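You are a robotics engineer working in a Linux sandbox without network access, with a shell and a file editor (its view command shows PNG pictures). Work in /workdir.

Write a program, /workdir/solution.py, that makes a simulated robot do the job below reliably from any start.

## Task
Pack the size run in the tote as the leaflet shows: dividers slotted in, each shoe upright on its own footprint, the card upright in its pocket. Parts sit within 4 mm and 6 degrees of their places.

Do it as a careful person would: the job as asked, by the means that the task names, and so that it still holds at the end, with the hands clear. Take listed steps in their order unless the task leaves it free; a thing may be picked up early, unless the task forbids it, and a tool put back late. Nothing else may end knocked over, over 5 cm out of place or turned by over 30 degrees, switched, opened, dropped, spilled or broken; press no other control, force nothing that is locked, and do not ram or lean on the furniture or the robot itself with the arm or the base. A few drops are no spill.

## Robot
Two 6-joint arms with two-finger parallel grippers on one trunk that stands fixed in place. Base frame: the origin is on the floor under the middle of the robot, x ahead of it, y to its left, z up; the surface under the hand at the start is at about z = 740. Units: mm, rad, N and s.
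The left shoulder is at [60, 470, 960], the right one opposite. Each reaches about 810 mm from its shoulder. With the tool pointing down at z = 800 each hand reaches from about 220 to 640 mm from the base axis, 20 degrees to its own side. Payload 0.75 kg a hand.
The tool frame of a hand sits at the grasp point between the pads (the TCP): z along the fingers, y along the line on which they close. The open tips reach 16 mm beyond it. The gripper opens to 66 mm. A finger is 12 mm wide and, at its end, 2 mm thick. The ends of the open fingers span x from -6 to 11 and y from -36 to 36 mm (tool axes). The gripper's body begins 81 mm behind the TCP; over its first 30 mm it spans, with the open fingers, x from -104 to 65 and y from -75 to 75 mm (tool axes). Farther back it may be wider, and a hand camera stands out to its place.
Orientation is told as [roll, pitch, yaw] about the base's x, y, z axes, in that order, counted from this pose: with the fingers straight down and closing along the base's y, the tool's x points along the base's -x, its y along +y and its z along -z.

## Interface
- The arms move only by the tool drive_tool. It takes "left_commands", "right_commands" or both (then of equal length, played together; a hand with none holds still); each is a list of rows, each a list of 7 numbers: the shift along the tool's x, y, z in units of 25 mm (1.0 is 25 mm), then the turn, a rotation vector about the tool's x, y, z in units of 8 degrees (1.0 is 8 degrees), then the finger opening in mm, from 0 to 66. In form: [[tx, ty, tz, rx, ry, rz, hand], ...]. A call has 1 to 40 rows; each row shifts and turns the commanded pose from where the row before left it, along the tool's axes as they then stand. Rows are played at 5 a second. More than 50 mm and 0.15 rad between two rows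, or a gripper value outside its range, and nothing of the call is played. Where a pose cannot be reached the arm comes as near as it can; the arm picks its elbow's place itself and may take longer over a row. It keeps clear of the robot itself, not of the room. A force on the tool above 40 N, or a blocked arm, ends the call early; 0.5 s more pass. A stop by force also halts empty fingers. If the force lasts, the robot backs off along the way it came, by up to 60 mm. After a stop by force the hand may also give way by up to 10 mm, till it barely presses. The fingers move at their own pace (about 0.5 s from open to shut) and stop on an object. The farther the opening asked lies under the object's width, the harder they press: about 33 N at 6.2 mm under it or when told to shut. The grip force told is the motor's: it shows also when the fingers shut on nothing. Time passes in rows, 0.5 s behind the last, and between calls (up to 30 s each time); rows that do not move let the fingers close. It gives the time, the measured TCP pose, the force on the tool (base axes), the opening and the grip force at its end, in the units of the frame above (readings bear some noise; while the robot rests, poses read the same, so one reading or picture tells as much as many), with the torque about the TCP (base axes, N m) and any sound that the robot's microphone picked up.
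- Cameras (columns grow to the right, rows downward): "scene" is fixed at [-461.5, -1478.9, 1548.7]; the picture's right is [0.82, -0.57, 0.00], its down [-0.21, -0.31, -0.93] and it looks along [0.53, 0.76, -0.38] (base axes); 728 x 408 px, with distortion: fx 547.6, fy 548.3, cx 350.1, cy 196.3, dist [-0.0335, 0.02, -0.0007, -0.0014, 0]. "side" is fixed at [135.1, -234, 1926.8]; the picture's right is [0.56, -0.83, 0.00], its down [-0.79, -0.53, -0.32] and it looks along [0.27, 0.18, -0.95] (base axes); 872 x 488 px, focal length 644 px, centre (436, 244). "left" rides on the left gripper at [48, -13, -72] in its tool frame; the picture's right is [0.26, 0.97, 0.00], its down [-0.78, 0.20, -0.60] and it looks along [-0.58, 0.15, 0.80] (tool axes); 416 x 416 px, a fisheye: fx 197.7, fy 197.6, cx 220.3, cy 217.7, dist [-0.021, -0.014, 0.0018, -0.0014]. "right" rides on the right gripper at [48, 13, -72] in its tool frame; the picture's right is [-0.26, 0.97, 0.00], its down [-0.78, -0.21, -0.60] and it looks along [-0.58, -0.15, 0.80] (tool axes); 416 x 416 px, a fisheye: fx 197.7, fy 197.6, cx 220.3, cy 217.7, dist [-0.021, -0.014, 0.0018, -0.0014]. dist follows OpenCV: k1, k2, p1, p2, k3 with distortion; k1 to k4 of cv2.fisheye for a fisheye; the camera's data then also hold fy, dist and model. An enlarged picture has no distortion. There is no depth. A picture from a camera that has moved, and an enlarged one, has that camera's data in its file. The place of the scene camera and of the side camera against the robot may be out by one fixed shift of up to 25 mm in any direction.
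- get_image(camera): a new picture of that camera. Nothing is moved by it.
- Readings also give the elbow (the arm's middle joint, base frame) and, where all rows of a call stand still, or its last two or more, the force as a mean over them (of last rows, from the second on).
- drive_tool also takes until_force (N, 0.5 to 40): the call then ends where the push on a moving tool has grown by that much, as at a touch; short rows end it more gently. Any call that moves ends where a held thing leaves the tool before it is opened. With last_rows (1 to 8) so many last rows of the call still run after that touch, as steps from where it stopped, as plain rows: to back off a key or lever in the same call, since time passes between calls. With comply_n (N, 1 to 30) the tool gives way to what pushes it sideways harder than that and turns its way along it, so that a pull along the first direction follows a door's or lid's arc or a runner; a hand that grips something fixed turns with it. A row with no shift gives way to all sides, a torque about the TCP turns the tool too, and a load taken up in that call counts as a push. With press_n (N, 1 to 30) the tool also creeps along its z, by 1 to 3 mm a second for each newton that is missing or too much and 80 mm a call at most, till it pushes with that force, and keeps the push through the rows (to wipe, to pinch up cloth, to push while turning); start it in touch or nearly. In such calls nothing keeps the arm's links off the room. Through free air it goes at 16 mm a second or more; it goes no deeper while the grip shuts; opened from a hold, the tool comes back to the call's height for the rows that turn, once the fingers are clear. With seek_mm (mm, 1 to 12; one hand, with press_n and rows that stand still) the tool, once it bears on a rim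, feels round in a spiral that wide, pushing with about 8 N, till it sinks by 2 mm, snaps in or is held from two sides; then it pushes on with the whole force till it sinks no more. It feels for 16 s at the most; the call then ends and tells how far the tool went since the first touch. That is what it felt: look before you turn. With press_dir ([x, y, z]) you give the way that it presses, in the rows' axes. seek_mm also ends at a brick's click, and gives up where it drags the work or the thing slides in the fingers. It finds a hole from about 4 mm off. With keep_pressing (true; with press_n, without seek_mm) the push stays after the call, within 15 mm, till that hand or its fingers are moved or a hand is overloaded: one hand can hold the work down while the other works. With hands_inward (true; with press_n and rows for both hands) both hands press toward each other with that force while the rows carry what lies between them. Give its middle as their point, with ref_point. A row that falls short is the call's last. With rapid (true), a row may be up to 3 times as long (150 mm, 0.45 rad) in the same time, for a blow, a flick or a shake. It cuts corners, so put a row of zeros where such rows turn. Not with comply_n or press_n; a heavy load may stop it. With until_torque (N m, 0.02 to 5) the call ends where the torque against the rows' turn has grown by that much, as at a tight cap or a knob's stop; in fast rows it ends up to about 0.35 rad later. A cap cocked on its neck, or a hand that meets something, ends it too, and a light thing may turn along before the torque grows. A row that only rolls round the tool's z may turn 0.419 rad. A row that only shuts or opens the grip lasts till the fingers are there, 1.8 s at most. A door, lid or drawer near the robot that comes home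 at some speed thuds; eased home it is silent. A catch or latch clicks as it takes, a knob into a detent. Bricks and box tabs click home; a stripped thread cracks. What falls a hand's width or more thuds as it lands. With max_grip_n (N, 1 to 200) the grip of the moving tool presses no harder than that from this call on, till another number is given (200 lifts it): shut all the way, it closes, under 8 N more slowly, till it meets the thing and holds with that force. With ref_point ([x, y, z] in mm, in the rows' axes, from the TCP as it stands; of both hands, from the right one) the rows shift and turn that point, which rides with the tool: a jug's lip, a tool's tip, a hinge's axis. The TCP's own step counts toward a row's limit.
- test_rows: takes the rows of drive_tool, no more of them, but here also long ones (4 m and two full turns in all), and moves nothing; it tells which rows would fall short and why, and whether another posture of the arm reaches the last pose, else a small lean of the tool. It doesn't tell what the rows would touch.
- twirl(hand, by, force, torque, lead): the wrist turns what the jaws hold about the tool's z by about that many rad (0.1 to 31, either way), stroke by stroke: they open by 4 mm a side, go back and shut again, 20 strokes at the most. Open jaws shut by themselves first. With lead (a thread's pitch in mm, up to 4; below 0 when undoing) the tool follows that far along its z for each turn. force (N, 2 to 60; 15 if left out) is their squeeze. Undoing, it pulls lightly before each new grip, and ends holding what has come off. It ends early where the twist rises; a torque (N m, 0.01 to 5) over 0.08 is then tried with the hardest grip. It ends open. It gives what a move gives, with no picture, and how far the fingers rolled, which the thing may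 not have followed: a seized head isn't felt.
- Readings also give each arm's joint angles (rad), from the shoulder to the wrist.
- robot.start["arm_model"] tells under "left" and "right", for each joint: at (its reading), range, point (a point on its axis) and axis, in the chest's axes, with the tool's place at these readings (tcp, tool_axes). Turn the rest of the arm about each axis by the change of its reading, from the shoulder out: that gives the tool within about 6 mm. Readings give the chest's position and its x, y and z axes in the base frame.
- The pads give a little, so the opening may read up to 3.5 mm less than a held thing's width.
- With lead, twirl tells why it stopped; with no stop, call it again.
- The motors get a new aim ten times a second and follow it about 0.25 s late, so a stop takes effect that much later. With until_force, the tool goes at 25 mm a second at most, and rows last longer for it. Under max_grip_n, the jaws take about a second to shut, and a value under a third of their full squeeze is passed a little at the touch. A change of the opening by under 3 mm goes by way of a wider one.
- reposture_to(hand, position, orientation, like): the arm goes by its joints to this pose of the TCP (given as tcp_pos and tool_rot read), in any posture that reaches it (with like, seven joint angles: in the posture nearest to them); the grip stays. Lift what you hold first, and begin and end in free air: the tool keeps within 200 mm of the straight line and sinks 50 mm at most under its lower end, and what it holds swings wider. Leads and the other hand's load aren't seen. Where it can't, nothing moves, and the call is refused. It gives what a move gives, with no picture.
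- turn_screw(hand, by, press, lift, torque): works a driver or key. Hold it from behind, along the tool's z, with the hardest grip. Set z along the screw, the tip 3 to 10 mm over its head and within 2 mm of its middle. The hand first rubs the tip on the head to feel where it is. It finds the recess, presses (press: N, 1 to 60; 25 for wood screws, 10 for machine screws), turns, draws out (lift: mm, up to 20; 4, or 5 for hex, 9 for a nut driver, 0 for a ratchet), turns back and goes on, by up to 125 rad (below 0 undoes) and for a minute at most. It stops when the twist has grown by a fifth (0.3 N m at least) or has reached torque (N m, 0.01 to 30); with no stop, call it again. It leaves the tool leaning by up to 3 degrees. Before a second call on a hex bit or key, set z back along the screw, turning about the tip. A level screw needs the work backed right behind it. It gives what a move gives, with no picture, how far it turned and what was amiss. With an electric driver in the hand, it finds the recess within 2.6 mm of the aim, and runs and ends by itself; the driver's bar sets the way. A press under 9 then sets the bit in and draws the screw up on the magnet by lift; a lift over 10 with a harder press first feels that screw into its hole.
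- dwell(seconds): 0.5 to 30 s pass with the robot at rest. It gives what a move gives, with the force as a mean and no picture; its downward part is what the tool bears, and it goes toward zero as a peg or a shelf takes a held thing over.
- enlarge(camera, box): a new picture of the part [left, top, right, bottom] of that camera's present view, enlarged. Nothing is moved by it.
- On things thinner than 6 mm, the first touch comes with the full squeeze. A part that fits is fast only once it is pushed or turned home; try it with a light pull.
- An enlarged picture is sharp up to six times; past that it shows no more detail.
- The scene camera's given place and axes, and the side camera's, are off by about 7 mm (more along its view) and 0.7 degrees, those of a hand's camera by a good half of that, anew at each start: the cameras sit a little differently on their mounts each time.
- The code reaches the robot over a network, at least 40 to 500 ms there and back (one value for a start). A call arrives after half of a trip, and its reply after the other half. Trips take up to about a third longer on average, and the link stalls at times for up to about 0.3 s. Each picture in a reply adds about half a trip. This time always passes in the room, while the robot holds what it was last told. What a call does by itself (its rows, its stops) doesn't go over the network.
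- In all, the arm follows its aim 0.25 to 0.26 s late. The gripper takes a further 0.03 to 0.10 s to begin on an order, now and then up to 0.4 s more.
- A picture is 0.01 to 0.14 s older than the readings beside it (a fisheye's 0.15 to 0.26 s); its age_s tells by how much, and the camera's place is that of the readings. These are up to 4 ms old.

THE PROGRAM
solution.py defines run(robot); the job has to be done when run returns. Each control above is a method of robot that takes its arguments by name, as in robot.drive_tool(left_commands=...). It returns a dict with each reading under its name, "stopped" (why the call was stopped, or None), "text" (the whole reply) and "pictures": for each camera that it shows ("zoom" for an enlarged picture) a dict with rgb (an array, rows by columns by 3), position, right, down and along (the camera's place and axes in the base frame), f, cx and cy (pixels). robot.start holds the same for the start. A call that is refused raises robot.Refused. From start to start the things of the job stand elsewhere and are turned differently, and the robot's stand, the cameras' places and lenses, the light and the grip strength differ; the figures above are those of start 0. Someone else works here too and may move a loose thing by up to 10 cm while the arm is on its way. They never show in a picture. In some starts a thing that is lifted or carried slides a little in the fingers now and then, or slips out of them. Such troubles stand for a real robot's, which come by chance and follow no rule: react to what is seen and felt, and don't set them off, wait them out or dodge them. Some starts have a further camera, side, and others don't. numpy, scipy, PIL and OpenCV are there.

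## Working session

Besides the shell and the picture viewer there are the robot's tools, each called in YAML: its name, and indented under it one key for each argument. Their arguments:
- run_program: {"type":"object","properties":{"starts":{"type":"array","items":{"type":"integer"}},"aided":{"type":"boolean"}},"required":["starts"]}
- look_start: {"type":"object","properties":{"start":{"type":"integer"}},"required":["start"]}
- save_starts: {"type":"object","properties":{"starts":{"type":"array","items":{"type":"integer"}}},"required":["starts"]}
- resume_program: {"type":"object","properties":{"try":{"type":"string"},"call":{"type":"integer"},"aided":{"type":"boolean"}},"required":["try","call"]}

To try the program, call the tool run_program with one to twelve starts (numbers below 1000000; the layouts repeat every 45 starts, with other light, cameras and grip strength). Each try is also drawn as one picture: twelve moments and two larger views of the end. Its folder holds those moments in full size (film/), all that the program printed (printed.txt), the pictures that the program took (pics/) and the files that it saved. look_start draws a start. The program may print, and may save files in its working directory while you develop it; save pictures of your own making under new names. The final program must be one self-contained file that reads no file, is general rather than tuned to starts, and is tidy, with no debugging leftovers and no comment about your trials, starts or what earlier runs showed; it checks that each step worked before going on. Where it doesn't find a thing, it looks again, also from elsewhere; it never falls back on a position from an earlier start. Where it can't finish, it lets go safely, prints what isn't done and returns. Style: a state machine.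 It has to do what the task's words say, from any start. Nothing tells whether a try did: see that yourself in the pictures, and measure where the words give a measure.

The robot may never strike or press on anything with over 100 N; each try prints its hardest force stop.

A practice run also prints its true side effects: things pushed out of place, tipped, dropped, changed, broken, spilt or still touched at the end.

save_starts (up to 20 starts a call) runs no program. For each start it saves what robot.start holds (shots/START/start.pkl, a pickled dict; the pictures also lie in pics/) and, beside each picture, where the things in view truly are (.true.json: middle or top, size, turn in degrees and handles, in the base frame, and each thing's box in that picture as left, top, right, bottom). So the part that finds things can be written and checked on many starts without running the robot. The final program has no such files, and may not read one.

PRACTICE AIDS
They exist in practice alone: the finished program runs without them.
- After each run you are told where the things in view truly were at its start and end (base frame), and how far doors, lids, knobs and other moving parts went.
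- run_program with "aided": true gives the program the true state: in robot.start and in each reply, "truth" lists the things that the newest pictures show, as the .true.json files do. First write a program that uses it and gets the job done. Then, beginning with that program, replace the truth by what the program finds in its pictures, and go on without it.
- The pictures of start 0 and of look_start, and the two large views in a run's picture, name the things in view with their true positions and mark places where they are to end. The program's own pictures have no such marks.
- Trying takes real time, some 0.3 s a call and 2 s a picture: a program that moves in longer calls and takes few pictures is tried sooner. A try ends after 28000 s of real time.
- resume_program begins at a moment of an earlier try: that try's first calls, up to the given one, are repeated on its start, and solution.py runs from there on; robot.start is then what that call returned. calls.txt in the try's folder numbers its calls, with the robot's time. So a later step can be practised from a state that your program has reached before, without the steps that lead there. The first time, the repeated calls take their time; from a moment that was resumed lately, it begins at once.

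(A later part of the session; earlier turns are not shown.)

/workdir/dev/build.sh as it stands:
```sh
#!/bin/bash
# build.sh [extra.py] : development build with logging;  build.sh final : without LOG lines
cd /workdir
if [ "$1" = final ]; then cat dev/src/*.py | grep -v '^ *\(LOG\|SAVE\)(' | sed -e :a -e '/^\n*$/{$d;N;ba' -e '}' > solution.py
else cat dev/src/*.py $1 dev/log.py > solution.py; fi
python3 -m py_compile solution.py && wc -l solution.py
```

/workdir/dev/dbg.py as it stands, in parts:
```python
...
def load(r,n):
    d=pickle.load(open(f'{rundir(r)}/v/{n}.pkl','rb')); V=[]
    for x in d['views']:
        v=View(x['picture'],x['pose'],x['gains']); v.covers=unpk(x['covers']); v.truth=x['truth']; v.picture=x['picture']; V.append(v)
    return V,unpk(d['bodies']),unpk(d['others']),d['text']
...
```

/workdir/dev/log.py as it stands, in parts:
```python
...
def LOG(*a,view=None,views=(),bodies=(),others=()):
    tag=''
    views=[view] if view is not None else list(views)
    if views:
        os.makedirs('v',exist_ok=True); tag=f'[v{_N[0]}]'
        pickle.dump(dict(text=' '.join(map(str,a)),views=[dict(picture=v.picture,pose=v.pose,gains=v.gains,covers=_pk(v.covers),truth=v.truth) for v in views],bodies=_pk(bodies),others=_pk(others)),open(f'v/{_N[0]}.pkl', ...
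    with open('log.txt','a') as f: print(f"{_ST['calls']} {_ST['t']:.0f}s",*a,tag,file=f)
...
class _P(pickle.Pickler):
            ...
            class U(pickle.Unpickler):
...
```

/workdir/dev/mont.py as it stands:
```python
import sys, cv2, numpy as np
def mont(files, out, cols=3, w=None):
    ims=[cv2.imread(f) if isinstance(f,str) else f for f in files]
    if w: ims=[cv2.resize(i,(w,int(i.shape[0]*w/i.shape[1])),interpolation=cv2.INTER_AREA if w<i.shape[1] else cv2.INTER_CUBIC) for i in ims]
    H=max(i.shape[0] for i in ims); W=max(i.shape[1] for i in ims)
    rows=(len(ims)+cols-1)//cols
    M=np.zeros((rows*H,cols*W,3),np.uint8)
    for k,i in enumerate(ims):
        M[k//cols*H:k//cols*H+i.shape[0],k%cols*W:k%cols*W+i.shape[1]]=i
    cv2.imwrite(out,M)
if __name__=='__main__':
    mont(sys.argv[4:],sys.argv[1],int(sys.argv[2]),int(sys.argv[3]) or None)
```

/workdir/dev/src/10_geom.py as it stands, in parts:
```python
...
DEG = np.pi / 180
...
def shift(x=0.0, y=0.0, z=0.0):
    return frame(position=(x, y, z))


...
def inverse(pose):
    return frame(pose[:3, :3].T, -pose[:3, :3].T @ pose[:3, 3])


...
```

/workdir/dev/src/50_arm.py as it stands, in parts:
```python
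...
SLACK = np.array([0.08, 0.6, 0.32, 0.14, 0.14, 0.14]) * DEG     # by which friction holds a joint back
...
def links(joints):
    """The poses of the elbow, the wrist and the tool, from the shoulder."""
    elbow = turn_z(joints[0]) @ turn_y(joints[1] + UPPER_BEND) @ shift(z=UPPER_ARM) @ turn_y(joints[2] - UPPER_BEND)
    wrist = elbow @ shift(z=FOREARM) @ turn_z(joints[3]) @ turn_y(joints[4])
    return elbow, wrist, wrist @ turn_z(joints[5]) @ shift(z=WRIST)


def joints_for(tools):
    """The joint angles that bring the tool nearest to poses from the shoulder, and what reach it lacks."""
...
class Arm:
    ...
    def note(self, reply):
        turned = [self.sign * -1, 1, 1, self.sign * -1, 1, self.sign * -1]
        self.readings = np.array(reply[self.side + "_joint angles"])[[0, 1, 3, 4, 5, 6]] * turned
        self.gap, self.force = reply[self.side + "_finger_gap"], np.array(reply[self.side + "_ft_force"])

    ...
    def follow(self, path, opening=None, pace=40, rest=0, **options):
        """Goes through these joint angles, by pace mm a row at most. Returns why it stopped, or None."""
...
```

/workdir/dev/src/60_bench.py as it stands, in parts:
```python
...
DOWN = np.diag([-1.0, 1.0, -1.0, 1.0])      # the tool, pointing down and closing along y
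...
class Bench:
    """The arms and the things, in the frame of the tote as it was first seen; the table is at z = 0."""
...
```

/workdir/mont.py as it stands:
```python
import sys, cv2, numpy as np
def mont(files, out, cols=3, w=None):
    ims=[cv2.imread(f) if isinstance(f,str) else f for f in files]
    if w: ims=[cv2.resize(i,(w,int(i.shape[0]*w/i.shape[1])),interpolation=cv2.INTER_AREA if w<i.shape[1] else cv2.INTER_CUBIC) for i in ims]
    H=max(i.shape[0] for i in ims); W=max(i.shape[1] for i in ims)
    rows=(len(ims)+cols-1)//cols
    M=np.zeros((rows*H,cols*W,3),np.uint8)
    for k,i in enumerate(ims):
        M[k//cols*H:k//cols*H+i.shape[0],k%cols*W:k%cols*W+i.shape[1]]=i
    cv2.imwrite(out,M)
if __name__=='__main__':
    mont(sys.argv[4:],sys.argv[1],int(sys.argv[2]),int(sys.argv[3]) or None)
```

```bash
cd /workdir && cat > dev/t12.py <<'E'
from dbg import *
D=pickle.load(open(sys.argv[1],'rb'))
def jac(q):
    T=links(q)[2]; J=[]
    for j in range(6):
        d=np.zeros(6); d[j]=1e-5; U=links(q+d)[2]; J.append(np.r_[(U-T)[:3,3]/1000,Rotation.from_matrix(U[:3,:3]@T[:3,:3].T).as_rotvec()]/1e-5)
    return np.array(J)
for d in D: d['tau']=jac(d['q'])@np.r_[d['F'],d['M']]
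A=lambda k:np.array([d[k] for d in D])
e=(A('aim')-A('q'))/DEG; dq=np.diff(A('q'),axis=0,prepend=A('q')[:1])/DEG; tau=A('tau'); want=(A('goal')-A('q'))/DEG+dq
for i in range(36): print(i,A('err')[i].round(1),'want',want[i,1:3],'dq',dq[i,1:3],'e',e[i,1:3],'sl',A('slack')[i,1:3]/DEG,'tau',tau[i,1:3],'F',A('F')[i])
for k in range(0,len(D),36):
    s=slice(k+1,k+36); print(D[k]['side'],A('q')[k]/DEG,'rms',A('err')[s].std(0))
    for j in range(6):
        p=np.polyfit(tau[s,j],e[s,j],1); up=e[s,j][dq[s,j]>.12]; dn=e[s,j][dq[s,j]<-.12]
        print('  ',j,'e/tau',p,'res',(np.polyval(p,tau[s,j])-e[s,j]).std().round(3),'up %.2f %.2f dn %.2f %.2f'%(up.mean(),up.std(),dn.mean(),dn.std()))
E
python3 dev/t12.py runs/015_start4/D.pkl
```

```text
0 [-0.2  3.3 -6.7] want [-0.27 -0.72] dq [0. 0.] e [-4.14  5.3 ] sl [-0.6   0.32] tau [-0.92 -2.39] F [  9.7 -12.    0.4]
1 [ 0.9  1.6 -0.3] want [-0.37  0.97] dq [-1.72  3.67] e [-2.79  2.6 ] sl [-0.6   0.32] tau [-1.39 -3.14] F [ 12.5 -12.9   0.9]
2 [ 1.  -1.3  8.7] want [ 0.83 -0.53] dq [ 0.   -0.57] e [-0.76  2.  ] sl [ 0.6  -0.32] tau [-1.28 -1.01] F [ 2.  -2.4  2.2]
3 [-2.1  0.  -2.7] want [0.49 1.87] dq [0.8  1.78] e [-1.08  2.74] sl [0.6  0.32] tau [-1.34 -1.23] F [ 3.  -3.4  2.1]
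4 [-2.5  0.6 -7.8] want [-0.54  1.67] dq [0.   2.12] e [-2.69  2.29] sl [-0.47  0.32] tau [1.55 0.72] F [-0.3 -0.3 -2.9]
5 [ 1.2 -0.4  2.8] want [-0.66  0.94] dq [-0.52  0.11] e [-2.96  3.12] sl [-0.6   0.32] tau [-1.54 -3.55] F [ 13.  -14.1   0.4]
6 [ 0.9 -0.   3.5] want [-0.2   2.45] dq [-0.46  2.29] e [-2.7   3.28] sl [-0.6   0.32] tau [-1.14 -3.02] F [ 11.  -12.2  -0.1]
7 [ 1.2 -0.4  2.4] want [ 0.31 -1.46] dq [ 0.   -1.32] e [-1.76  2.5 ] sl [ 0.02 -0.32] tau [1.51 1.98] F [-5.3  6.6 -1.7]
8 [ 0.1 -0.1 -0.7] want [ 0.44 -1.54] dq [ 0.8  -2.12] e [-1.55  3.08] sl [ 0.6  -0.32] tau [1.75 2.78] F [-9.2  9.7 -1.5]
9 [-0.3  0.4 -5.2] want [-0.14 -0.99] dq [-0.11 -0.06] e [-1.87  2.15] sl [ 0.31 -0.32] tau [1.71 1.39] F [-2.4  3.  -2.6]
10 [-0.  -0.1  5.5] want [ 0.64 -4.16] dq [ 0.17 -4.3 ] e [-1.12  2.28] sl [ 0.6  -0.32] tau [2.16 2.89] F [-8.8 10.7 -2.7]
11 [ 0.2 -0.2  1.4] want [-0.2   3.36] dq [0.11 2.46] e [-1.84  3.82] sl [0.2  0.32] tau [-1.73 -1.51] F [ 4.1 -3.2  2.7]
12 [-1.3 -0.3 -1.5] want [ 0.7  -1.27] dq [ 0.69 -0.97] e [-1.43  2.89] sl [ 0.6  -0.32] tau [1.72 2.75] F [-8.8 11.2 -1.6]
13 [ 0.3 -0.   0.1] want [ 0.73 -1.16] dq [ 1.09 -1.89] e [-1.79  3.62] sl [ 0.6  -0.32] tau [1.39 2.46] F [-9.3  9.3 -0.8]
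14 [ 0.6  1.6 -6.8] want [-0.71  1.25] dq [-0.57  2.29] e [-3.12  3.22] sl [-0.6   0.32] tau [-0.31 -2.22] F [ 10.  -11.2  -1.3]
15 [-1.7 -0.7  1.7] want [-3.78  6.38] dq [-4.53  7.51] e [-2.38  2.1 ] sl [-0.6   0.32] tau [-1.74 -3.7 ] F [ 12.5 -13.2   1.1]
16 [ 0.8 -0.4  4.6] want [ 4.24 -8.1 ] dq [ 4.24 -9.  ] e [-1.18  2.35] sl [ 0.6  -0.32] tau [1.62 2.68] F [-9.2 10.7 -1.4]
17 [ 0.1 -0.4 -0.6] want [-0.12  0.51] dq [ 0.57 -0.74] e [-2.11  4.24] sl [0.36 0.32] tau [1.54 2.53] F [-9.1 10.4 -1.4]
18 [-2.7  2.7  0.9] want [ 0.6  -1.98] dq [ 0.8  -2.75] e [-2.08  4.37] sl [ 0.6  -0.32] tau [1.18 2.06] F [-8.2  9.  -1. ]
19 [-0.4  2.2 -5.9] want [-4.31  8.4 ] dq [-4.47  9.85] e [-3.12  3.56] sl [-0.6   0.32] tau [-1.48 -3.35] F [ 12.1 -12.9   0.8]
20 [-1.4 -0.4  3.3] want [ 0.67 -0.08] dq [-0.23  1.03] e [-1.02  2.29] sl [0.6  0.16] tau [-0.48  0.45] F [-2.8  2.9  1.6]
21 [ 3.2  0.2 -0.2] want [ 0.28 -0.57] dq [ 0.63 -1.2 ] e [-1.37  2.44] sl [ 0.6  -0.32] tau [-1.42 -1.43] F [ 3.2 -4.   2.1]
22 [-0.8  0.5  1.3] want [ 2.18 -5.01] dq [ 2.01 -4.93] e [-1.19  2.36] sl [ 0.6  -0.32] tau [1.37 2.72] F [-10.   11.2  -0.9]
23 [-0.6 -1.3  1.2] want [ 1.64 -3.11] dq [ 2.46 -4.98] e [-2.02  4.23] sl [ 0.6  -0.32] tau [-0.44 -0.19] F [ 0.2 -0.3  1. ]
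24 [-2.4  0.4 -5.4] want [-4.75 10.02] dq [-4.87 11.29] e [-3.1  3.6] sl [-0.6   0.32] tau [-0.89 -3.12] F [ 12.2 -12.7  -0.5]
25 [1.5 0.3 4.8] want [  4.26 -10.29] dq [ 2.98 -8.71] e [-0.62  1.38] sl [ 0.6  -0.32] tau [1.54 2.5 ] F [-8.5 10.4 -1.5]
26 [ 1.1  2.3 -7. ] want [-0.59  3.29] dq [0.29 2.92] e [-2.68  2.39] sl [-0.58  0.32] tau [-0.91 -2.93] F [ 12.1 -13.3  -0.6]
27 [-1.  -1.   1.6] want [-2.14  2.48] dq [-2.41  2.69] e [-2.43  2.17] sl [-0.6   0.32] tau [-1.34 -3.45] F [ 13.3 -14.1   0.4]
28 [-4.   1.5  3.9] want [ 4.28 -7.2 ] dq [ 5.04 -9.68] e [-2.    4.02] sl [ 0.6  -0.32] tau [0.22 0.95] F [-3.6  6.   0.4]
29 [-1.   2.5 -6.3] want [-4.8  9.5] dq [-5.1  11.29] e [-2.89  2.87] sl [-0.6   0.32] tau [-1.09 -3.38] F [ 12.7 -14.4  -0.3]
30 [ 1.  -0.6  9.8] want [ 0.24 -2.4 ] dq [-0.52 -2.81] e [-1.66  2.64] sl [-0.12 -0.32] tau [2.49 3.01] F [-9.   8.8 -3.4]
31 [ 1.7 -0.  -0.4] want [1.96 0.02] dq [1.6 0.8] e [-0.58  1.89] sl [ 0.6  -0.28] tau [-0.94 -0.18] F [-0.6  1.8  2. ]
32 [-1.7  0.  -2.7] want [-0.08 -1.12] dq [ 0.29 -1.32] e [-1.1   2.05] sl [ 0.45 -0.32] tau [1.49 2.86] F [-10.8  11.   -1. ]
33 [ -4.7   5.7 -10.7] want [ 2.26 -5.48] dq [ 3.38 -5.96] e [-2.52  2.54] sl [ 0.15 -0.32] tau [-0.74 -1.85] F [ 8.2 -9.1  0. ]
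34 [-1.4  0.7  2.3] want [-4.22  7.46] dq [-4.47  7.51] e [-3.01  3.13] sl [-0.6   0.32] tau [-1.11 -3.27] F [ 12.5 -14.3   0. ]
35 [1.2 0.5 6.3] want [ 0.42 -0.  ] dq [-0.4  0.4] e [-1.35  2.72] sl [0.24 0.31] tau [2.4  3.33] F [-9.2 11.7 -2.8]
left [-48.3   59.01  22.92  -0.97  99.18 -48.3 ] rms [1.66 1.36 4.71]
   0 e/tau [-0.04 -0.01] res 0.159 up 0.14 0.06 dn -0.15 0.09
   1 e/tau [ 0.23 -1.97] res 0.7 up -1.55 0.60 dn -2.50 0.69
   2 e/tau [-0.02  2.82] res 0.731 up 2.79 0.57 dn 2.88 0.87
   3 e/tau [-0.74 -0.09] res 0.179 up 0.12 0.11 dn -0.28 0.10
   4 e/tau [ 0.   -1.59] res 0.453 up -1.63 0.54 dn -1.55 0.36
   5 e/tau [-2.61 -0.07] res 0.168 up 0.04 0.11 dn -0.22 0.09
left [-33.69  12.89 104.68  -0.92  62.91 -33.29] rms [1.29 0.72 1.3 ]
   0 e/tau [-0.23 -0.04] res 0.173 up 0.12 0.10 dn -0.18 0.10
   1 e/tau [-0.33 -0.27] res 0.603 up 0.31 0.13 dn -1.06 0.08
   2 e/tau [-0.25  0.28] res 0.235 up 0.73 0.13 dn -0.25 0.15
   3 e/tau [-0.61  0.21] res 0.195 up 0.40 0.14 dn 0.03 0.18
   4 e/tau [ 0.08 -0.22] res 0.25 up -0.01 0.14 dn -0.41 0.17
   5 e/tau [ 0.19 -0.22] res 0.281 up -0.06 0.26 dn -0.38 0.20
right [ 45.89  37.99  65.6  -19.31  60.22  54.77] rms [0.88 1.05 3.52]
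   0 e/tau [0.03 0.16] res 0.165 up 0.24 0.06 dn 0.01 0.09
   1 e/tau [-0.38 -0.38] res 0.754 up 0.41 0.10 dn -1.53 0.11
   2 e/tau [-0.2   0.28] res 0.208 up 0.66 0.18 dn -0.15 0.22
   3 e/tau [ 0.38 -0.45] res 0.231 up -0.31 0.20 dn -0.62 0.14
   4 e/tau [ 0.06 -0.3 ] res 0.24 up -0.12 0.19 dn -0.44 0.20
   5 e/tau [2.18 0.22] res 0.23 up 0.34 0.22 dn 0.09 0.21
right [45.78 14.9  98.38  1.38 65.89 46.98] rms [0.93 1.29 1.66]
   0 e/tau [-0.36  0.15] res 0.162 up 0.34 0.11 dn 0.00 0.10
   1 e/tau [-0.51  0.08] res 0.562 up 0.70 0.13 dn -0.86 0.09
   2 e/tau [-0.25 -0.06] res 0.255 up 0.36 0.18 dn -0.50 0.18
   3 e/tau [-0.99 -0.29] res 0.202 up -0.20 0.18 dn -0.46 0.16
   4 e/tau [-0.    0.04] res 0.235 up 0.20 0.16 dn -0.12 0.20
   5 e/tau [-0.34  0.26] res 0.217 up 0.37 0.21 dn 0.12 0.15
```

```bash
cd /workdir && cat > dev/x2.py <<'E'
def run(robot):
    b=Bench(robot); D=[]; rng=np.random.default_rng(0)
    for arm in b.arms:
        s=arm.side; p=np.array(robot.start[s+'_tcp_pos'])+(0,0,20)
        r=robot.reposture_to(hand=s,position=p.tolist(),orientation=[0,0,0],like=list(robot.start[s+'_joint angles']))
        LOG(r['text'])
        arm.note(r); arm.aim=joints_for(inverse(arm.told_shoulder)@shift(*p)@DOWN)[0]
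        LOG((arm.aim-arm.readings)/DEG)
    for arm in b.arms: arm.follow([np.array([0.0,-.2,1.8,0,1.4,0])])
    SLACK[:]=0
    for arm in b.arms:
        arm.slack=np.zeros(6)
        for q in [(0,-.3,2.0,0,1.4,0),(.1,.1,1.6,.3,1.4,1),(0,.4,1.2,-.4,1.5,-1),(.1,.65,.75,0,1.7,0),(0,.85,.42,0,1.8,0),(.1,.85,.42,.3,1.2,2),(0,.1,1.0,0,1.5,0)]:
            q=np.array(q); q[0]-=.5*arm.sign*(q[1]>.5); arm.follow([q],rest=1)
            for st in (2.5,.4,-2.5,-.4,2.5,-2.5):
                arm.follow([arm.joints+st*DEG*np.array([1,1,-1,1,1,1])]); D.append(dict(side=arm.side,aim=arm.aim,q=arm.readings,st=st))
        arm.follow([np.array([0.0,-.2,1.8,0,1.4,0])])
    pickle.dump(D,open('D.pkl','wb'))
E
dev/build.sh dev/x2.py
```

```text
1538 solution.py
```

run_program:
  starts: [4,0,11]
  aided: true

```text
start 4: the program ran to its end; ended at 137 s after 104 calls; force stops 0; side effects: none; picture: runs/016_start4/film.png
truly, at the start (base frame, mm): brown divider middle [492.0, 176.0, 776.0], turned -5.0 degrees; brown divider middle [495.0, 212.0, 776.0], turned -5.0 degrees; brown divider middle [498.0, 248.0, 776.0], turned -5.0 degrees; white divider middle [501.0, 284.0, 776.0], turned -5.0 degrees; pink shoe middle [384.0, -373.0, 771.0], turned -96.0 degrees; pink shoe middle [516.0, -272.0, 771.0], turned -87.0 degrees; yellow shoe middle [353.0, 434.0, 773.0], turned -173.0 degrees; yellow shoe middle [574.0, -540.0, 773.0], turned 161.0 degrees; green shoe middle [334.0, -276.0, 775.0], turned -92.0 degrees; green shoe middle [562.0, -375.0, 775.0], turned 89.0 degrees; red shoe middle [373.0, -462.0, 778.0], turned 95.0 degrees; red shoe middle [506.0, 454.0, 777.0], turned -38.0 degrees; size run card middle [257.0, 206.0, 776.0], turned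 -84.0 degrees; card stand middle [256.0, 205.0, 751.0], turned -84.0 degrees; grooved tote middle [441.0, -50.0, 776.0], turned -90.0 degrees; shoe strap middle [354.0, 426.0, 790.0], turned to -0.0 degrees (shut 0.0, open 110.0)
truly, at the end (base frame, mm): brown divider middle [492.0, 176.0, 776.0], turned -5.0 degrees; brown divider middle [495.0, 212.0, 776.0], turned -5.0 degrees; brown divider middle [498.0, 248.0, 776.0], turned -5.0 degrees; white divider middle [501.0, 284.0, 776.0], turned -5.0 degrees; pink shoe middle [384.0, -373.0, 771.0], turned -96.0 degrees; pink shoe middle [516.0, -272.0, 771.0], turned -87.0 degrees; yellow shoe middle [353.0, 434.0, 773.0], turned -173.0 degrees; yellow shoe middle [574.0, -540.0, 773.0], turned 161.0 degrees; green shoe middle [334.0, -276.0, 775.0], turned -92.0 degrees; green shoe middle [562.0, -375.0, 775.0], turned 89.0 degrees; red shoe middle [373.0, -462.0, 778.0], turned 95.0 degrees; red shoe middle [506.0, 454.0, 777.0], turned -38.0 degrees; size run card middle [257.0, 206.0, 776.0], turned -84.0 degrees; shoe strap middle [364.0, -463.0, 796.0], turned to -0.0 degrees (shut 0.0, open 110.0); shoe strap middle [354.0, 426.0, 790.0], turned to -0.0 degrees (shut 0.0, open 110.0); shoe strap middle [391.0, -374.0, 786.0], turned to -0.0 degrees (shut 0.0, open 110.0)
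truly, parts that move: shoe strap turns from 0 (shut) to 110 (open) degrees: -0 at the start, -0 to -0 on the way, -0 at the end; shoe strap turns from 0 (shut) to 110 (open) degrees: -0 at the start, -0 to -0 on the way, -0 at the end; shoe strap turns from 0 (shut) to 110 (open) degrees: -0 at the start, -0 to -0 on the way, -0 at the end; shoe strap turns from 0 (shut) to 110 (open) degrees: -0 at the start, -0 to -0 on the way, -0 at the end; shoe strap turns from 0 (shut) to 110 (open) degrees: -0 at the start, -0 to -0 on the way, -0 at the end; shoe strap turns from 0 (shut) to 110 (open) degrees: -0 at the start, -0 to -0 on the way, -0 at the end; shoe strap turns from 0 (shut) to 110 (open) degrees: -0 at the start, -0 to -0 on the way, -0 at the end; shoe strap turns from 0 (shut) to 110 (open) degrees: -0 at the start, -0 to -0 on the way, -0 at the end

start 0: the program ran to its end; ended at 119 s after 104 calls; force stops 0; side effects: none; picture: runs/016_start0/film.png
truly, at the start (base frame, mm): brown divider middle [550.0, 161.0, 776.0], turned -1.0 degrees; brown divider middle [551.0, 197.0, 776.0], turned -1.0 degrees; brown divider middle [551.0, 233.0, 776.0], turned -1.0 degrees; white divider middle [552.0, 269.0, 776.0], turned -1.0 degrees; pink shoe middle [430.0, -501.0, 771.0], turned -35.0 degrees; pink shoe middle [640.0, -279.0, 771.0], turned -97.0 degrees; yellow shoe middle [399.0, 451.0, 773.0], turned 15.0 degrees; yellow shoe middle [608.0, -471.0, 773.0], turned -95.0 degrees; green shoe middle [419.0, -276.0, 775.0], turned -86.0 degrees; green shoe middle [517.0, -376.0, 775.0], turned 84.0 degrees; red shoe middle [600.0, -579.0, 778.0], turned -98.0 degrees; red shoe middle [581.0, 424.0, 777.0], turned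 162.0 degrees; size run card middle [310.0, 217.0, 776.0], turned -100.0 degrees; grooved tote middle [491.0, -50.0, 776.0], turned -90.0 degrees; shoe strap middle [426.0, -275.0, 793.0], turned to -0.0 degrees (shut 0.0, open 110.0); shoe strap middle [397.0, 459.0, 790.0], turned to -0.0 degrees (shut 0.0, open 110.0)
truly, at the end (base frame, mm): brown divider middle [550.0, 161.0, 776.0], turned -1.0 degrees; brown divider middle [551.0, 197.0, 776.0], turned -1.0 degrees; brown divider middle [551.0, 233.0, 776.0], turned -1.0 degrees; white divider middle [552.0, 269.0, 776.0], turned -1.0 degrees; pink shoe middle [430.0, -501.0, 771.0], turned -35.0 degrees; pink shoe middle [640.0, -279.0, 771.0], turned -97.0 degrees; yellow shoe middle [399.0, 451.0, 773.0], turned 15.0 degrees; yellow shoe middle [608.0, -471.0, 773.0], turned -95.0 degrees; green shoe middle [419.0, -276.0, 775.0], turned -86.0 degrees; green shoe middle [517.0, -376.0, 775.0], turned 84.0 degrees; red shoe middle [600.0, -579.0, 778.0], turned -98.0 degrees; red shoe middle [581.0, 424.0, 777.0], turned 162.0 degrees; size run card middle [310.0, 217.0, 776.0], turned -100.0 degrees; shoe strap middle [397.0, 459.0, 790.0], turned to -0.0 degrees (shut 0.0, open 110.0); shoe strap middle [434.0, -495.0, 786.0], turned to -0.0 degrees (shut 0.0, open 110.0); shoe strap middle [509.0, -375.0, 793.0], turned to -0.0 degrees (shut 0.0, open 110.0)
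truly, parts that move: shoe strap turns from 0 (shut) to 110 (open) degrees: -0 at the start, -0 to -0 on the way, -0 at the end; shoe strap turns from 0 (shut) to 110 (open) degrees: -0 at the start, -0 to -0 on the way, -0 at the end; shoe strap turns from 0 (shut) to 110 (open) degrees: -0 at the start, -0 to -0 on the way, -0 at the end; shoe strap turns from 0 (shut) to 110 (open) degrees: -0 at the start, -0 to -0 on the way, -0 at the end; shoe strap turns from 0 (shut) to 110 (open) degrees: -0 at the start, -0 to -0 on the way, -0 at the end; shoe strap turns from 0 (shut) to 110 (open) degrees: -0 at the start, -0 to -0 on the way, -0 at the end; shoe strap turns from 0 (shut) to 110 (open) degrees: -0 at the start, -0 to -0 on the way, -0 at the end; shoe strap turns from 0 (shut) to 110 (open) degrees: -0 at the start, -0 to -0 on the way, -0 at the end

start 11: the program ran to its end; ended at 149 s after 104 calls; force stops 0; side effects: none; picture: runs/016_start11/film.png
truly, at the start (base frame, mm): brown divider middle [614.0, 173.0, 776.0], turned 1.0 degrees; brown divider middle [614.0, 209.0, 776.0], turned 1.0 degrees; brown divider middle [613.0, 245.0, 776.0], turned 1.0 degrees; white divider middle [612.0, 281.0, 776.0], turned 1.0 degrees; pink shoe middle [452.0, -389.0, 771.0], turned -76.0 degrees; pink shoe middle [657.0, -286.0, 771.0], turned -99.0 degrees; yellow shoe middle [479.0, 443.0, 773.0], turned -1.0 degrees; yellow shoe middle [652.0, -521.0, 773.0], turned 118.0 degrees; green shoe middle [443.0, -289.0, 775.0], turned -93.0 degrees; green shoe middle [635.0, -386.0, 775.0], turned 99.0 degrees; red shoe middle [455.0, -567.0, 778.0], turned 147.0 degrees; red shoe middle [631.0, 474.0, 777.0], turned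 114.0 degrees; size run card middle [374.0, 203.0, 776.0], turned -102.0 degrees; card stand middle [372.0, 204.0, 751.0], turned -102.0 degrees; grooved tote middle [541.0, -50.0, 776.0], turned -90.0 degrees; shoe strap middle [451.0, -290.0, 793.0], turned to -0.0 degrees (shut 0.0, open 110.0)
truly, at the end (base frame, mm): brown divider middle [614.0, 173.0, 776.0], turned 1.0 degrees; brown divider middle [614.0, 209.0, 776.0], turned 1.0 degrees; brown divider middle [613.0, 245.0, 776.0], turned 1.0 degrees; white divider middle [612.0, 281.0, 776.0], turned 1.0 degrees; pink shoe middle [452.0, -389.0, 771.0], turned -76.0 degrees; pink shoe middle [657.0, -286.0, 771.0], turned -99.0 degrees; yellow shoe middle [479.0, 443.0, 773.0], turned -1.0 degrees; yellow shoe middle [652.0, -521.0, 773.0], turned 118.0 degrees; green shoe middle [443.0, -289.0, 775.0], turned -93.0 degrees; green shoe middle [635.0, -386.0, 775.0], turned 99.0 degrees; red shoe middle [455.0, -567.0, 778.0], turned 147.0 degrees; red shoe middle [631.0, 474.0, 777.0], turned 114.0 degrees; size run card middle [374.0, 203.0, 776.0], turned -102.0 degrees; shoe strap middle [450.0, -574.0, 796.0], turned to -0.0 degrees (shut 0.0, open 110.0); shoe strap middle [458.0, -387.0, 786.0], turned to -0.0 degrees (shut 0.0, open 110.0); shoe strap middle [451.0, -290.0, 793.0], turned to -0.0 degrees (shut 0.0, open 110.0)
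truly, parts that move: shoe strap turns from 0 (shut) to 110 (open) degrees: -0 at the start, -0 to -0 on the way, -0 at the end; shoe strap turns from 0 (shut) to 110 (open) degrees: -0 at the start, -0 to -0 on the way, -0 at the end; shoe strap turns from 0 (shut) to 110 (open) degrees: -0 at the start, -0 to -0 on the way, -0 at the end; shoe strap turns from 0 (shut) to 110 (open) degrees: -0 at the start, -0 to -0 on the way, -0 at the end; shoe strap turns from 0 (shut) to 110 (open) degrees: -0 at the start, -0 to -0 on the way, -0 at the end; shoe strap turns from 0 (shut) to 110 (open) degrees: -0 at the start, -0 to -0 on the way, -0 at the end; shoe strap turns from 0 (shut) to 110 (open) degrees: -0 at the start, -0 to -0 on the way, -0 at the end; shoe strap turns from 0 (shut) to 110 (open) degrees: -0 at the start, -0 to -0 on the way, -0 at the end
```

```bash
cd /workdir && grep -v '^left\|^right\|^chest' runs/016_start4/log.txt | cut -c1-250; cat > dev/t13.py <<'E'
from dbg import *
for s in (4,0,11):
    D=pickle.load(open(f'runs/016_start{s}/D.pkl','rb'))
    A=lambda k:np.array([d[k] for d in D])
    e=((A('aim')-A('q'))/DEG).reshape(-1,6,6); Q=A('q').reshape(-1,6,6)[:,0]
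    for k in range(14):
        up=e[k,[0,1,4]].mean(0); dn=e[k,[2,3,5]].mean(0); r=np.hypot(*links(Q[k])[1][:2,3])
        print(s,'lr'[k//7],'r %.0f'%r,'mid',(up+dn)/2,'band',abs(up-dn)/2,'sh',e[k,:,1]-(up+dn)[1]/2)
E
python3 dev/t13.py
```

```text
1 1s t: 0.9
1 1s [-0.02 -0.43 -0.85  0.11 -0.01 -0.25] 
2 2s t: 1.9
2 2s [ 0.   -0.25 -1.05 -0.11  0.36  0.35] 
104 136s END real 111 sim 110 cpu 1 
4 l r 272 mid [-0.06 -0.62 -0.5  -0.03  0.07 -0.12] band [0.06 0.54 0.64 0.25 0.41 0.07] sh [ 0.66  0.54 -0.47 -0.47  0.43 -0.7 ]
4 l r 394 mid [-0.09 -0.85 -0.54  0.08  0.03 -0.05] band [0.08 0.66 0.56 0.25 0.33 0.2 ] sh [ 0.66  0.54 -0.64 -0.81  0.77 -0.52]
4 l r 478 mid [-0.05 -1.06 -0.53 -0.11  0.   -0.06] band [0.01 0.81 0.53 0.25 0.19 0.21] sh [ 0.81  0.81 -0.77 -0.89  0.81 -0.77]
4 l r 527 mid [ 0.02 -1.11 -0.68 -0.01 -0.04 -0.09] band [0.   1.04 0.71 0.27 0.41 0.22] sh [ 1.15  1.21 -1.06 -1.29  0.75 -0.77]
4 l r 552 mid [ 0.02 -0.82 -1.55 -0.02  0.54  0.  ] band [0.1  0.78 0.05 0.16 0.09 0.19] sh [ 0.92  0.51 -0.78 -1.07  0.92 -0.5 ]
4 l r 552 mid [ 0.06 -0.8  -2.01  0.    0.53  0.2 ] band [0.01 0.86 0.66 0.17 0.45 0.28] sh [ 0.38  0.78 -0.69 -1.09  1.41 -0.8 ]
4 l r 355 mid [-0.02 -0.62 -0.78 -0.02 -0.01 -0.03] band [0.   0.72 0.55 0.24 0.24 0.08] sh [ 0.83  0.77 -0.52 -0.87  0.54 -0.75]
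4 r r 275 mid [-0.03 -0.55 -0.48  0.11 -0.12  0.01] band [0.16 0.57 0.5  0.23 0.19 0.09] sh [ 0.65  0.65 -0.48 -0.59  0.42 -0.65]
4 r r 394 mid [-0.02 -0.82 -0.56  0.16  0.08  0.15] band [0.11 0.78 0.58 0.21 0.3  0.11] sh [ 0.74  0.86 -0.67 -0.84  0.74 -0.84]
4 r r 475 mid [-0.01 -1.02 -0.76 -0.15  0.13  0.03] band [0.01 0.94 0.61 0.3  0.36 0.19] sh [ 1.    1.06 -1.04 -1.1   0.77 -0.7 ]
4 r r 527 mid [-0.06 -1.26 -0.41  0.11 -0.1   0.03] band [0.06 1.07 0.73 0.27 0.44 0.13] sh [ 1.01  1.01 -1.2  -1.2   1.18 -0.8 ]
4 r r 552 mid [ 0.02 -1.07 -0.81  0.01  0.13  0.06] band [0.06 0.78 0.01 0.17 0.02 0.2 ] sh [ 0.42  0.53 -0.88 -0.71  1.39 -0.76]
4 r r 553 mid [-0.09 -1.57 -0.35  0.08 -0.08  0.03] band [0.01 1.06 0.52 0.22 0.39 0.19] sh [ 0.87  0.75 -1.58 -1.06  1.56 -0.54]
4 r r 356 mid [-0.09 -0.93 -0.38  0.04 -0.21  0.01] band [0.12 0.63 0.36 0.22 0.12 0.17] sh [ 0.57  0.57 -0.67 -0.78  0.74 -0.44]
0 l r 275 mid [ 0.02 -0.58 -0.28 -0.02 -0.24 -0.12] band [0.01 0.48 0.47 0.28 0.29 0.02] sh [ 0.44  0.55 -0.57 -0.46  0.44 -0.4 ]
0 l r 393 mid [ 0.09 -0.88 -0.39  0.   -0.07 -0.13] band [0.06 0.87 0.8  0.27 0.4  0.08] sh [ 1.14  0.73 -1.08 -0.85  0.73 -0.68]
0 l r 476 mid [ 0.07 -0.94 -0.82 -0.12  0.1  -0.02] band [0.08 0.88 0.62 0.24 0.29 0.21] sh [ 0.92  0.69 -1.01 -1.01  1.03 -0.61]
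0 l r 529 mid [-0.12 -1.53 -0.17  0.13 -0.06 -0.16] band [0.08 0.83 0.45 0.28 0.2  0.14] sh [ 1.04  0.64 -1.06 -0.37  0.81 -1.06]
0 l r 552 mid [-0.02 -1.13 -0.87  0.03  0.14 -0.1 ] band [0.12 0.58 0.39 0.26 0.23 0.15] sh [ 0.35  0.47 -0.49 -0.77  0.93 -0.49]
0 l r 551 mid [ 0.01 -0.6  -2.22 -0.06  0.83  0.3 ] band [0.01 1.16 1.11 0.08 0.67 0.34] sh [ 0.92  1.09 -1.3  -1.18  1.49 -1.01]
0 l r 358 mid [ 0.02 -0.49 -1.04  0.04  0.07  0.03] band [0.08 0.6  0.38 0.25 0.17 0.16] sh [ 0.52  0.24 -0.6  -0.49  1.04 -0.71]
0 r r 276 mid [ 0.08 -0.55 -0.4  -0.02 -0.17  0.1 ] band [0.09 0.53 0.55 0.22 0.27 0.19] sh [ 0.55  0.38 -0.57 -0.46  0.67 -0.57]
0 r r 393 mid [-0.07 -0.65 -0.55  0.06 -0.14  0.1 ] band [0.06 0.7  0.57 0.28 0.3  0.17] sh [ 0.77  0.66 -0.81 -0.75  0.66 -0.52]
0 r r 476 mid [ 0.13 -0.96 -0.62 -0.16  0.07  0.19] band [0.07 0.94 0.66 0.25 0.31 0.12] sh [ 1.19  1.02 -0.79 -1.02  0.62 -1.02]
0 r r 526 mid [-0.18 -0.95 -0.99  0.13  0.19 -0.07] band [0.   0.84 0.32 0.15 0.07 0.06] sh [ 0.9   1.01 -0.69 -0.57  0.61 -1.26]
0 r r 551 mid [-0.11 -0.81 -0.86 -0.03  0.18 -0.03] band [0.06 1.21 1.68 0.17 0.93 0.21] sh [ 1.21  1.5  -0.89 -1.17  0.93 -1.57]
0 r r 552 mid [-0.07 -1.46 -0.33  0.23 -0.24 -0.17] band [0.04 1.26 0.91 0.2  0.59 0.23] sh [ 1.81  0.9  -1.09 -0.69  1.07 -2.  ]
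0 r r 351 mid [ 0.11 -0.72 -0.82 -0.06 -0.05  0.16] band [0.14 0.44 0.17 0.13 0.09 0.15] sh [ 0.38  0.38 -0.34 -0.74  0.55 -0.23]
11 l r 274 mid [ 0.   -0.54 -0.53 -0.07 -0.08 -0.01] band [0.12 0.51 0.5  0.19 0.25 0.26] sh [ 0.59  0.48 -0.59 -0.53  0.48 -0.42]
11 l r 394 mid [-0.02 -0.84 -0.57  0.11  0.03 -0.01] band [0.02 0.72 0.5  0.26 0.29 0.05] sh [ 0.84  0.72 -0.69 -0.69  0.61 -0.8 ]
11 l r 476 mid [ 0.03 -1.04 -0.66 -0.23  0.17  0.05] band [0.02 0.73 0.39 0.2  0.16 0.29] sh [ 0.81  0.7  -0.89 -0.66  0.7  -0.66]
11 l r 526 mid [ 0.06 -1.19 -0.65 -0.14  0.05 -0.  ] band [0.05 1.1  0.74 0.2  0.42 0.19] sh [ 1.42  1.13 -1.25 -0.96  0.73 -1.08]
11 l r 551 mid [-0.09 -1.13 -1.06 -0.07  0.27 -0.05] band [0.11 0.93 0.28 0.19 0.1  0.31] sh [ 0.95  0.67 -0.92 -0.74  1.18 -1.14]
11 l r 551 mid [ 0.03 -1.71 -0.14 -0.09 -0.23 -0.07] band [0.02 1.02 0.45 0.15 0.33 0.08] sh [ 1.14  1.36 -1.08 -1.25  0.56 -0.73]
11 l r 354 mid [ 0.09 -0.71 -0.72 -0.22  0.05  0.03] band [0.06 0.74 0.57 0.25 0.32 0.12] sh [ 0.71  0.7  -0.82 -0.71  0.82 -0.71]
11 r r 277 mid [-0.01 -0.48 -0.46  0.02 -0.13  0.06] band [0.14 0.37 0.44 0.27 0.2  0.2 ] sh [ 0.35  0.24 -0.37 -0.49  0.52 -0.26]
11 r r 396 mid [-0.1  -0.83 -0.5   0.22  0.11 -0.1 ] band [0.11 0.66 0.42 0.26 0.21 0.09] sh [ 0.7   0.64 -0.66 -0.66  0.64 -0.66]
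11 r r 478 mid [-0.09 -1.25 -0.14 -0.14 -0.19  0.1 ] band [0.05 0.89 0.59 0.34 0.33 0.05] sh [ 0.77  1.   -0.81 -0.92  0.89 -0.92]
11 r r 526 mid [-0.02 -1.34 -0.17  0.04 -0.25 -0.01] band [0.12 0.85 0.33 0.29 0.15 0.09] sh [ 1.1   0.52 -1.06 -1.    0.93 -0.49]
11 r r 556 mid [ 0.02 -1.75  0.46 -0.   -0.52  0.1 ] band [0.03 0.3  0.03 0.25 0.   0.18] sh [-0.67  0.53 -0.48 -1.05  1.05  0.61]
11 r r 555 mid [ 0.01 -2.27  1.18  0.1  -0.97 -0.33] band [0.02 0.74 0.08 0.1  0.2  0.23] sh [ 1.45  1.05 -0.59 -0.36 -0.27 -1.28]
11 r r 352 mid [-0.12 -0.87 -0.31  0.14 -0.25 -0.06] band [0.06 0.63 0.42 0.26 0.21 0.09] sh [ 0.34  0.57 -0.67 -0.67  0.97 -0.55]
```

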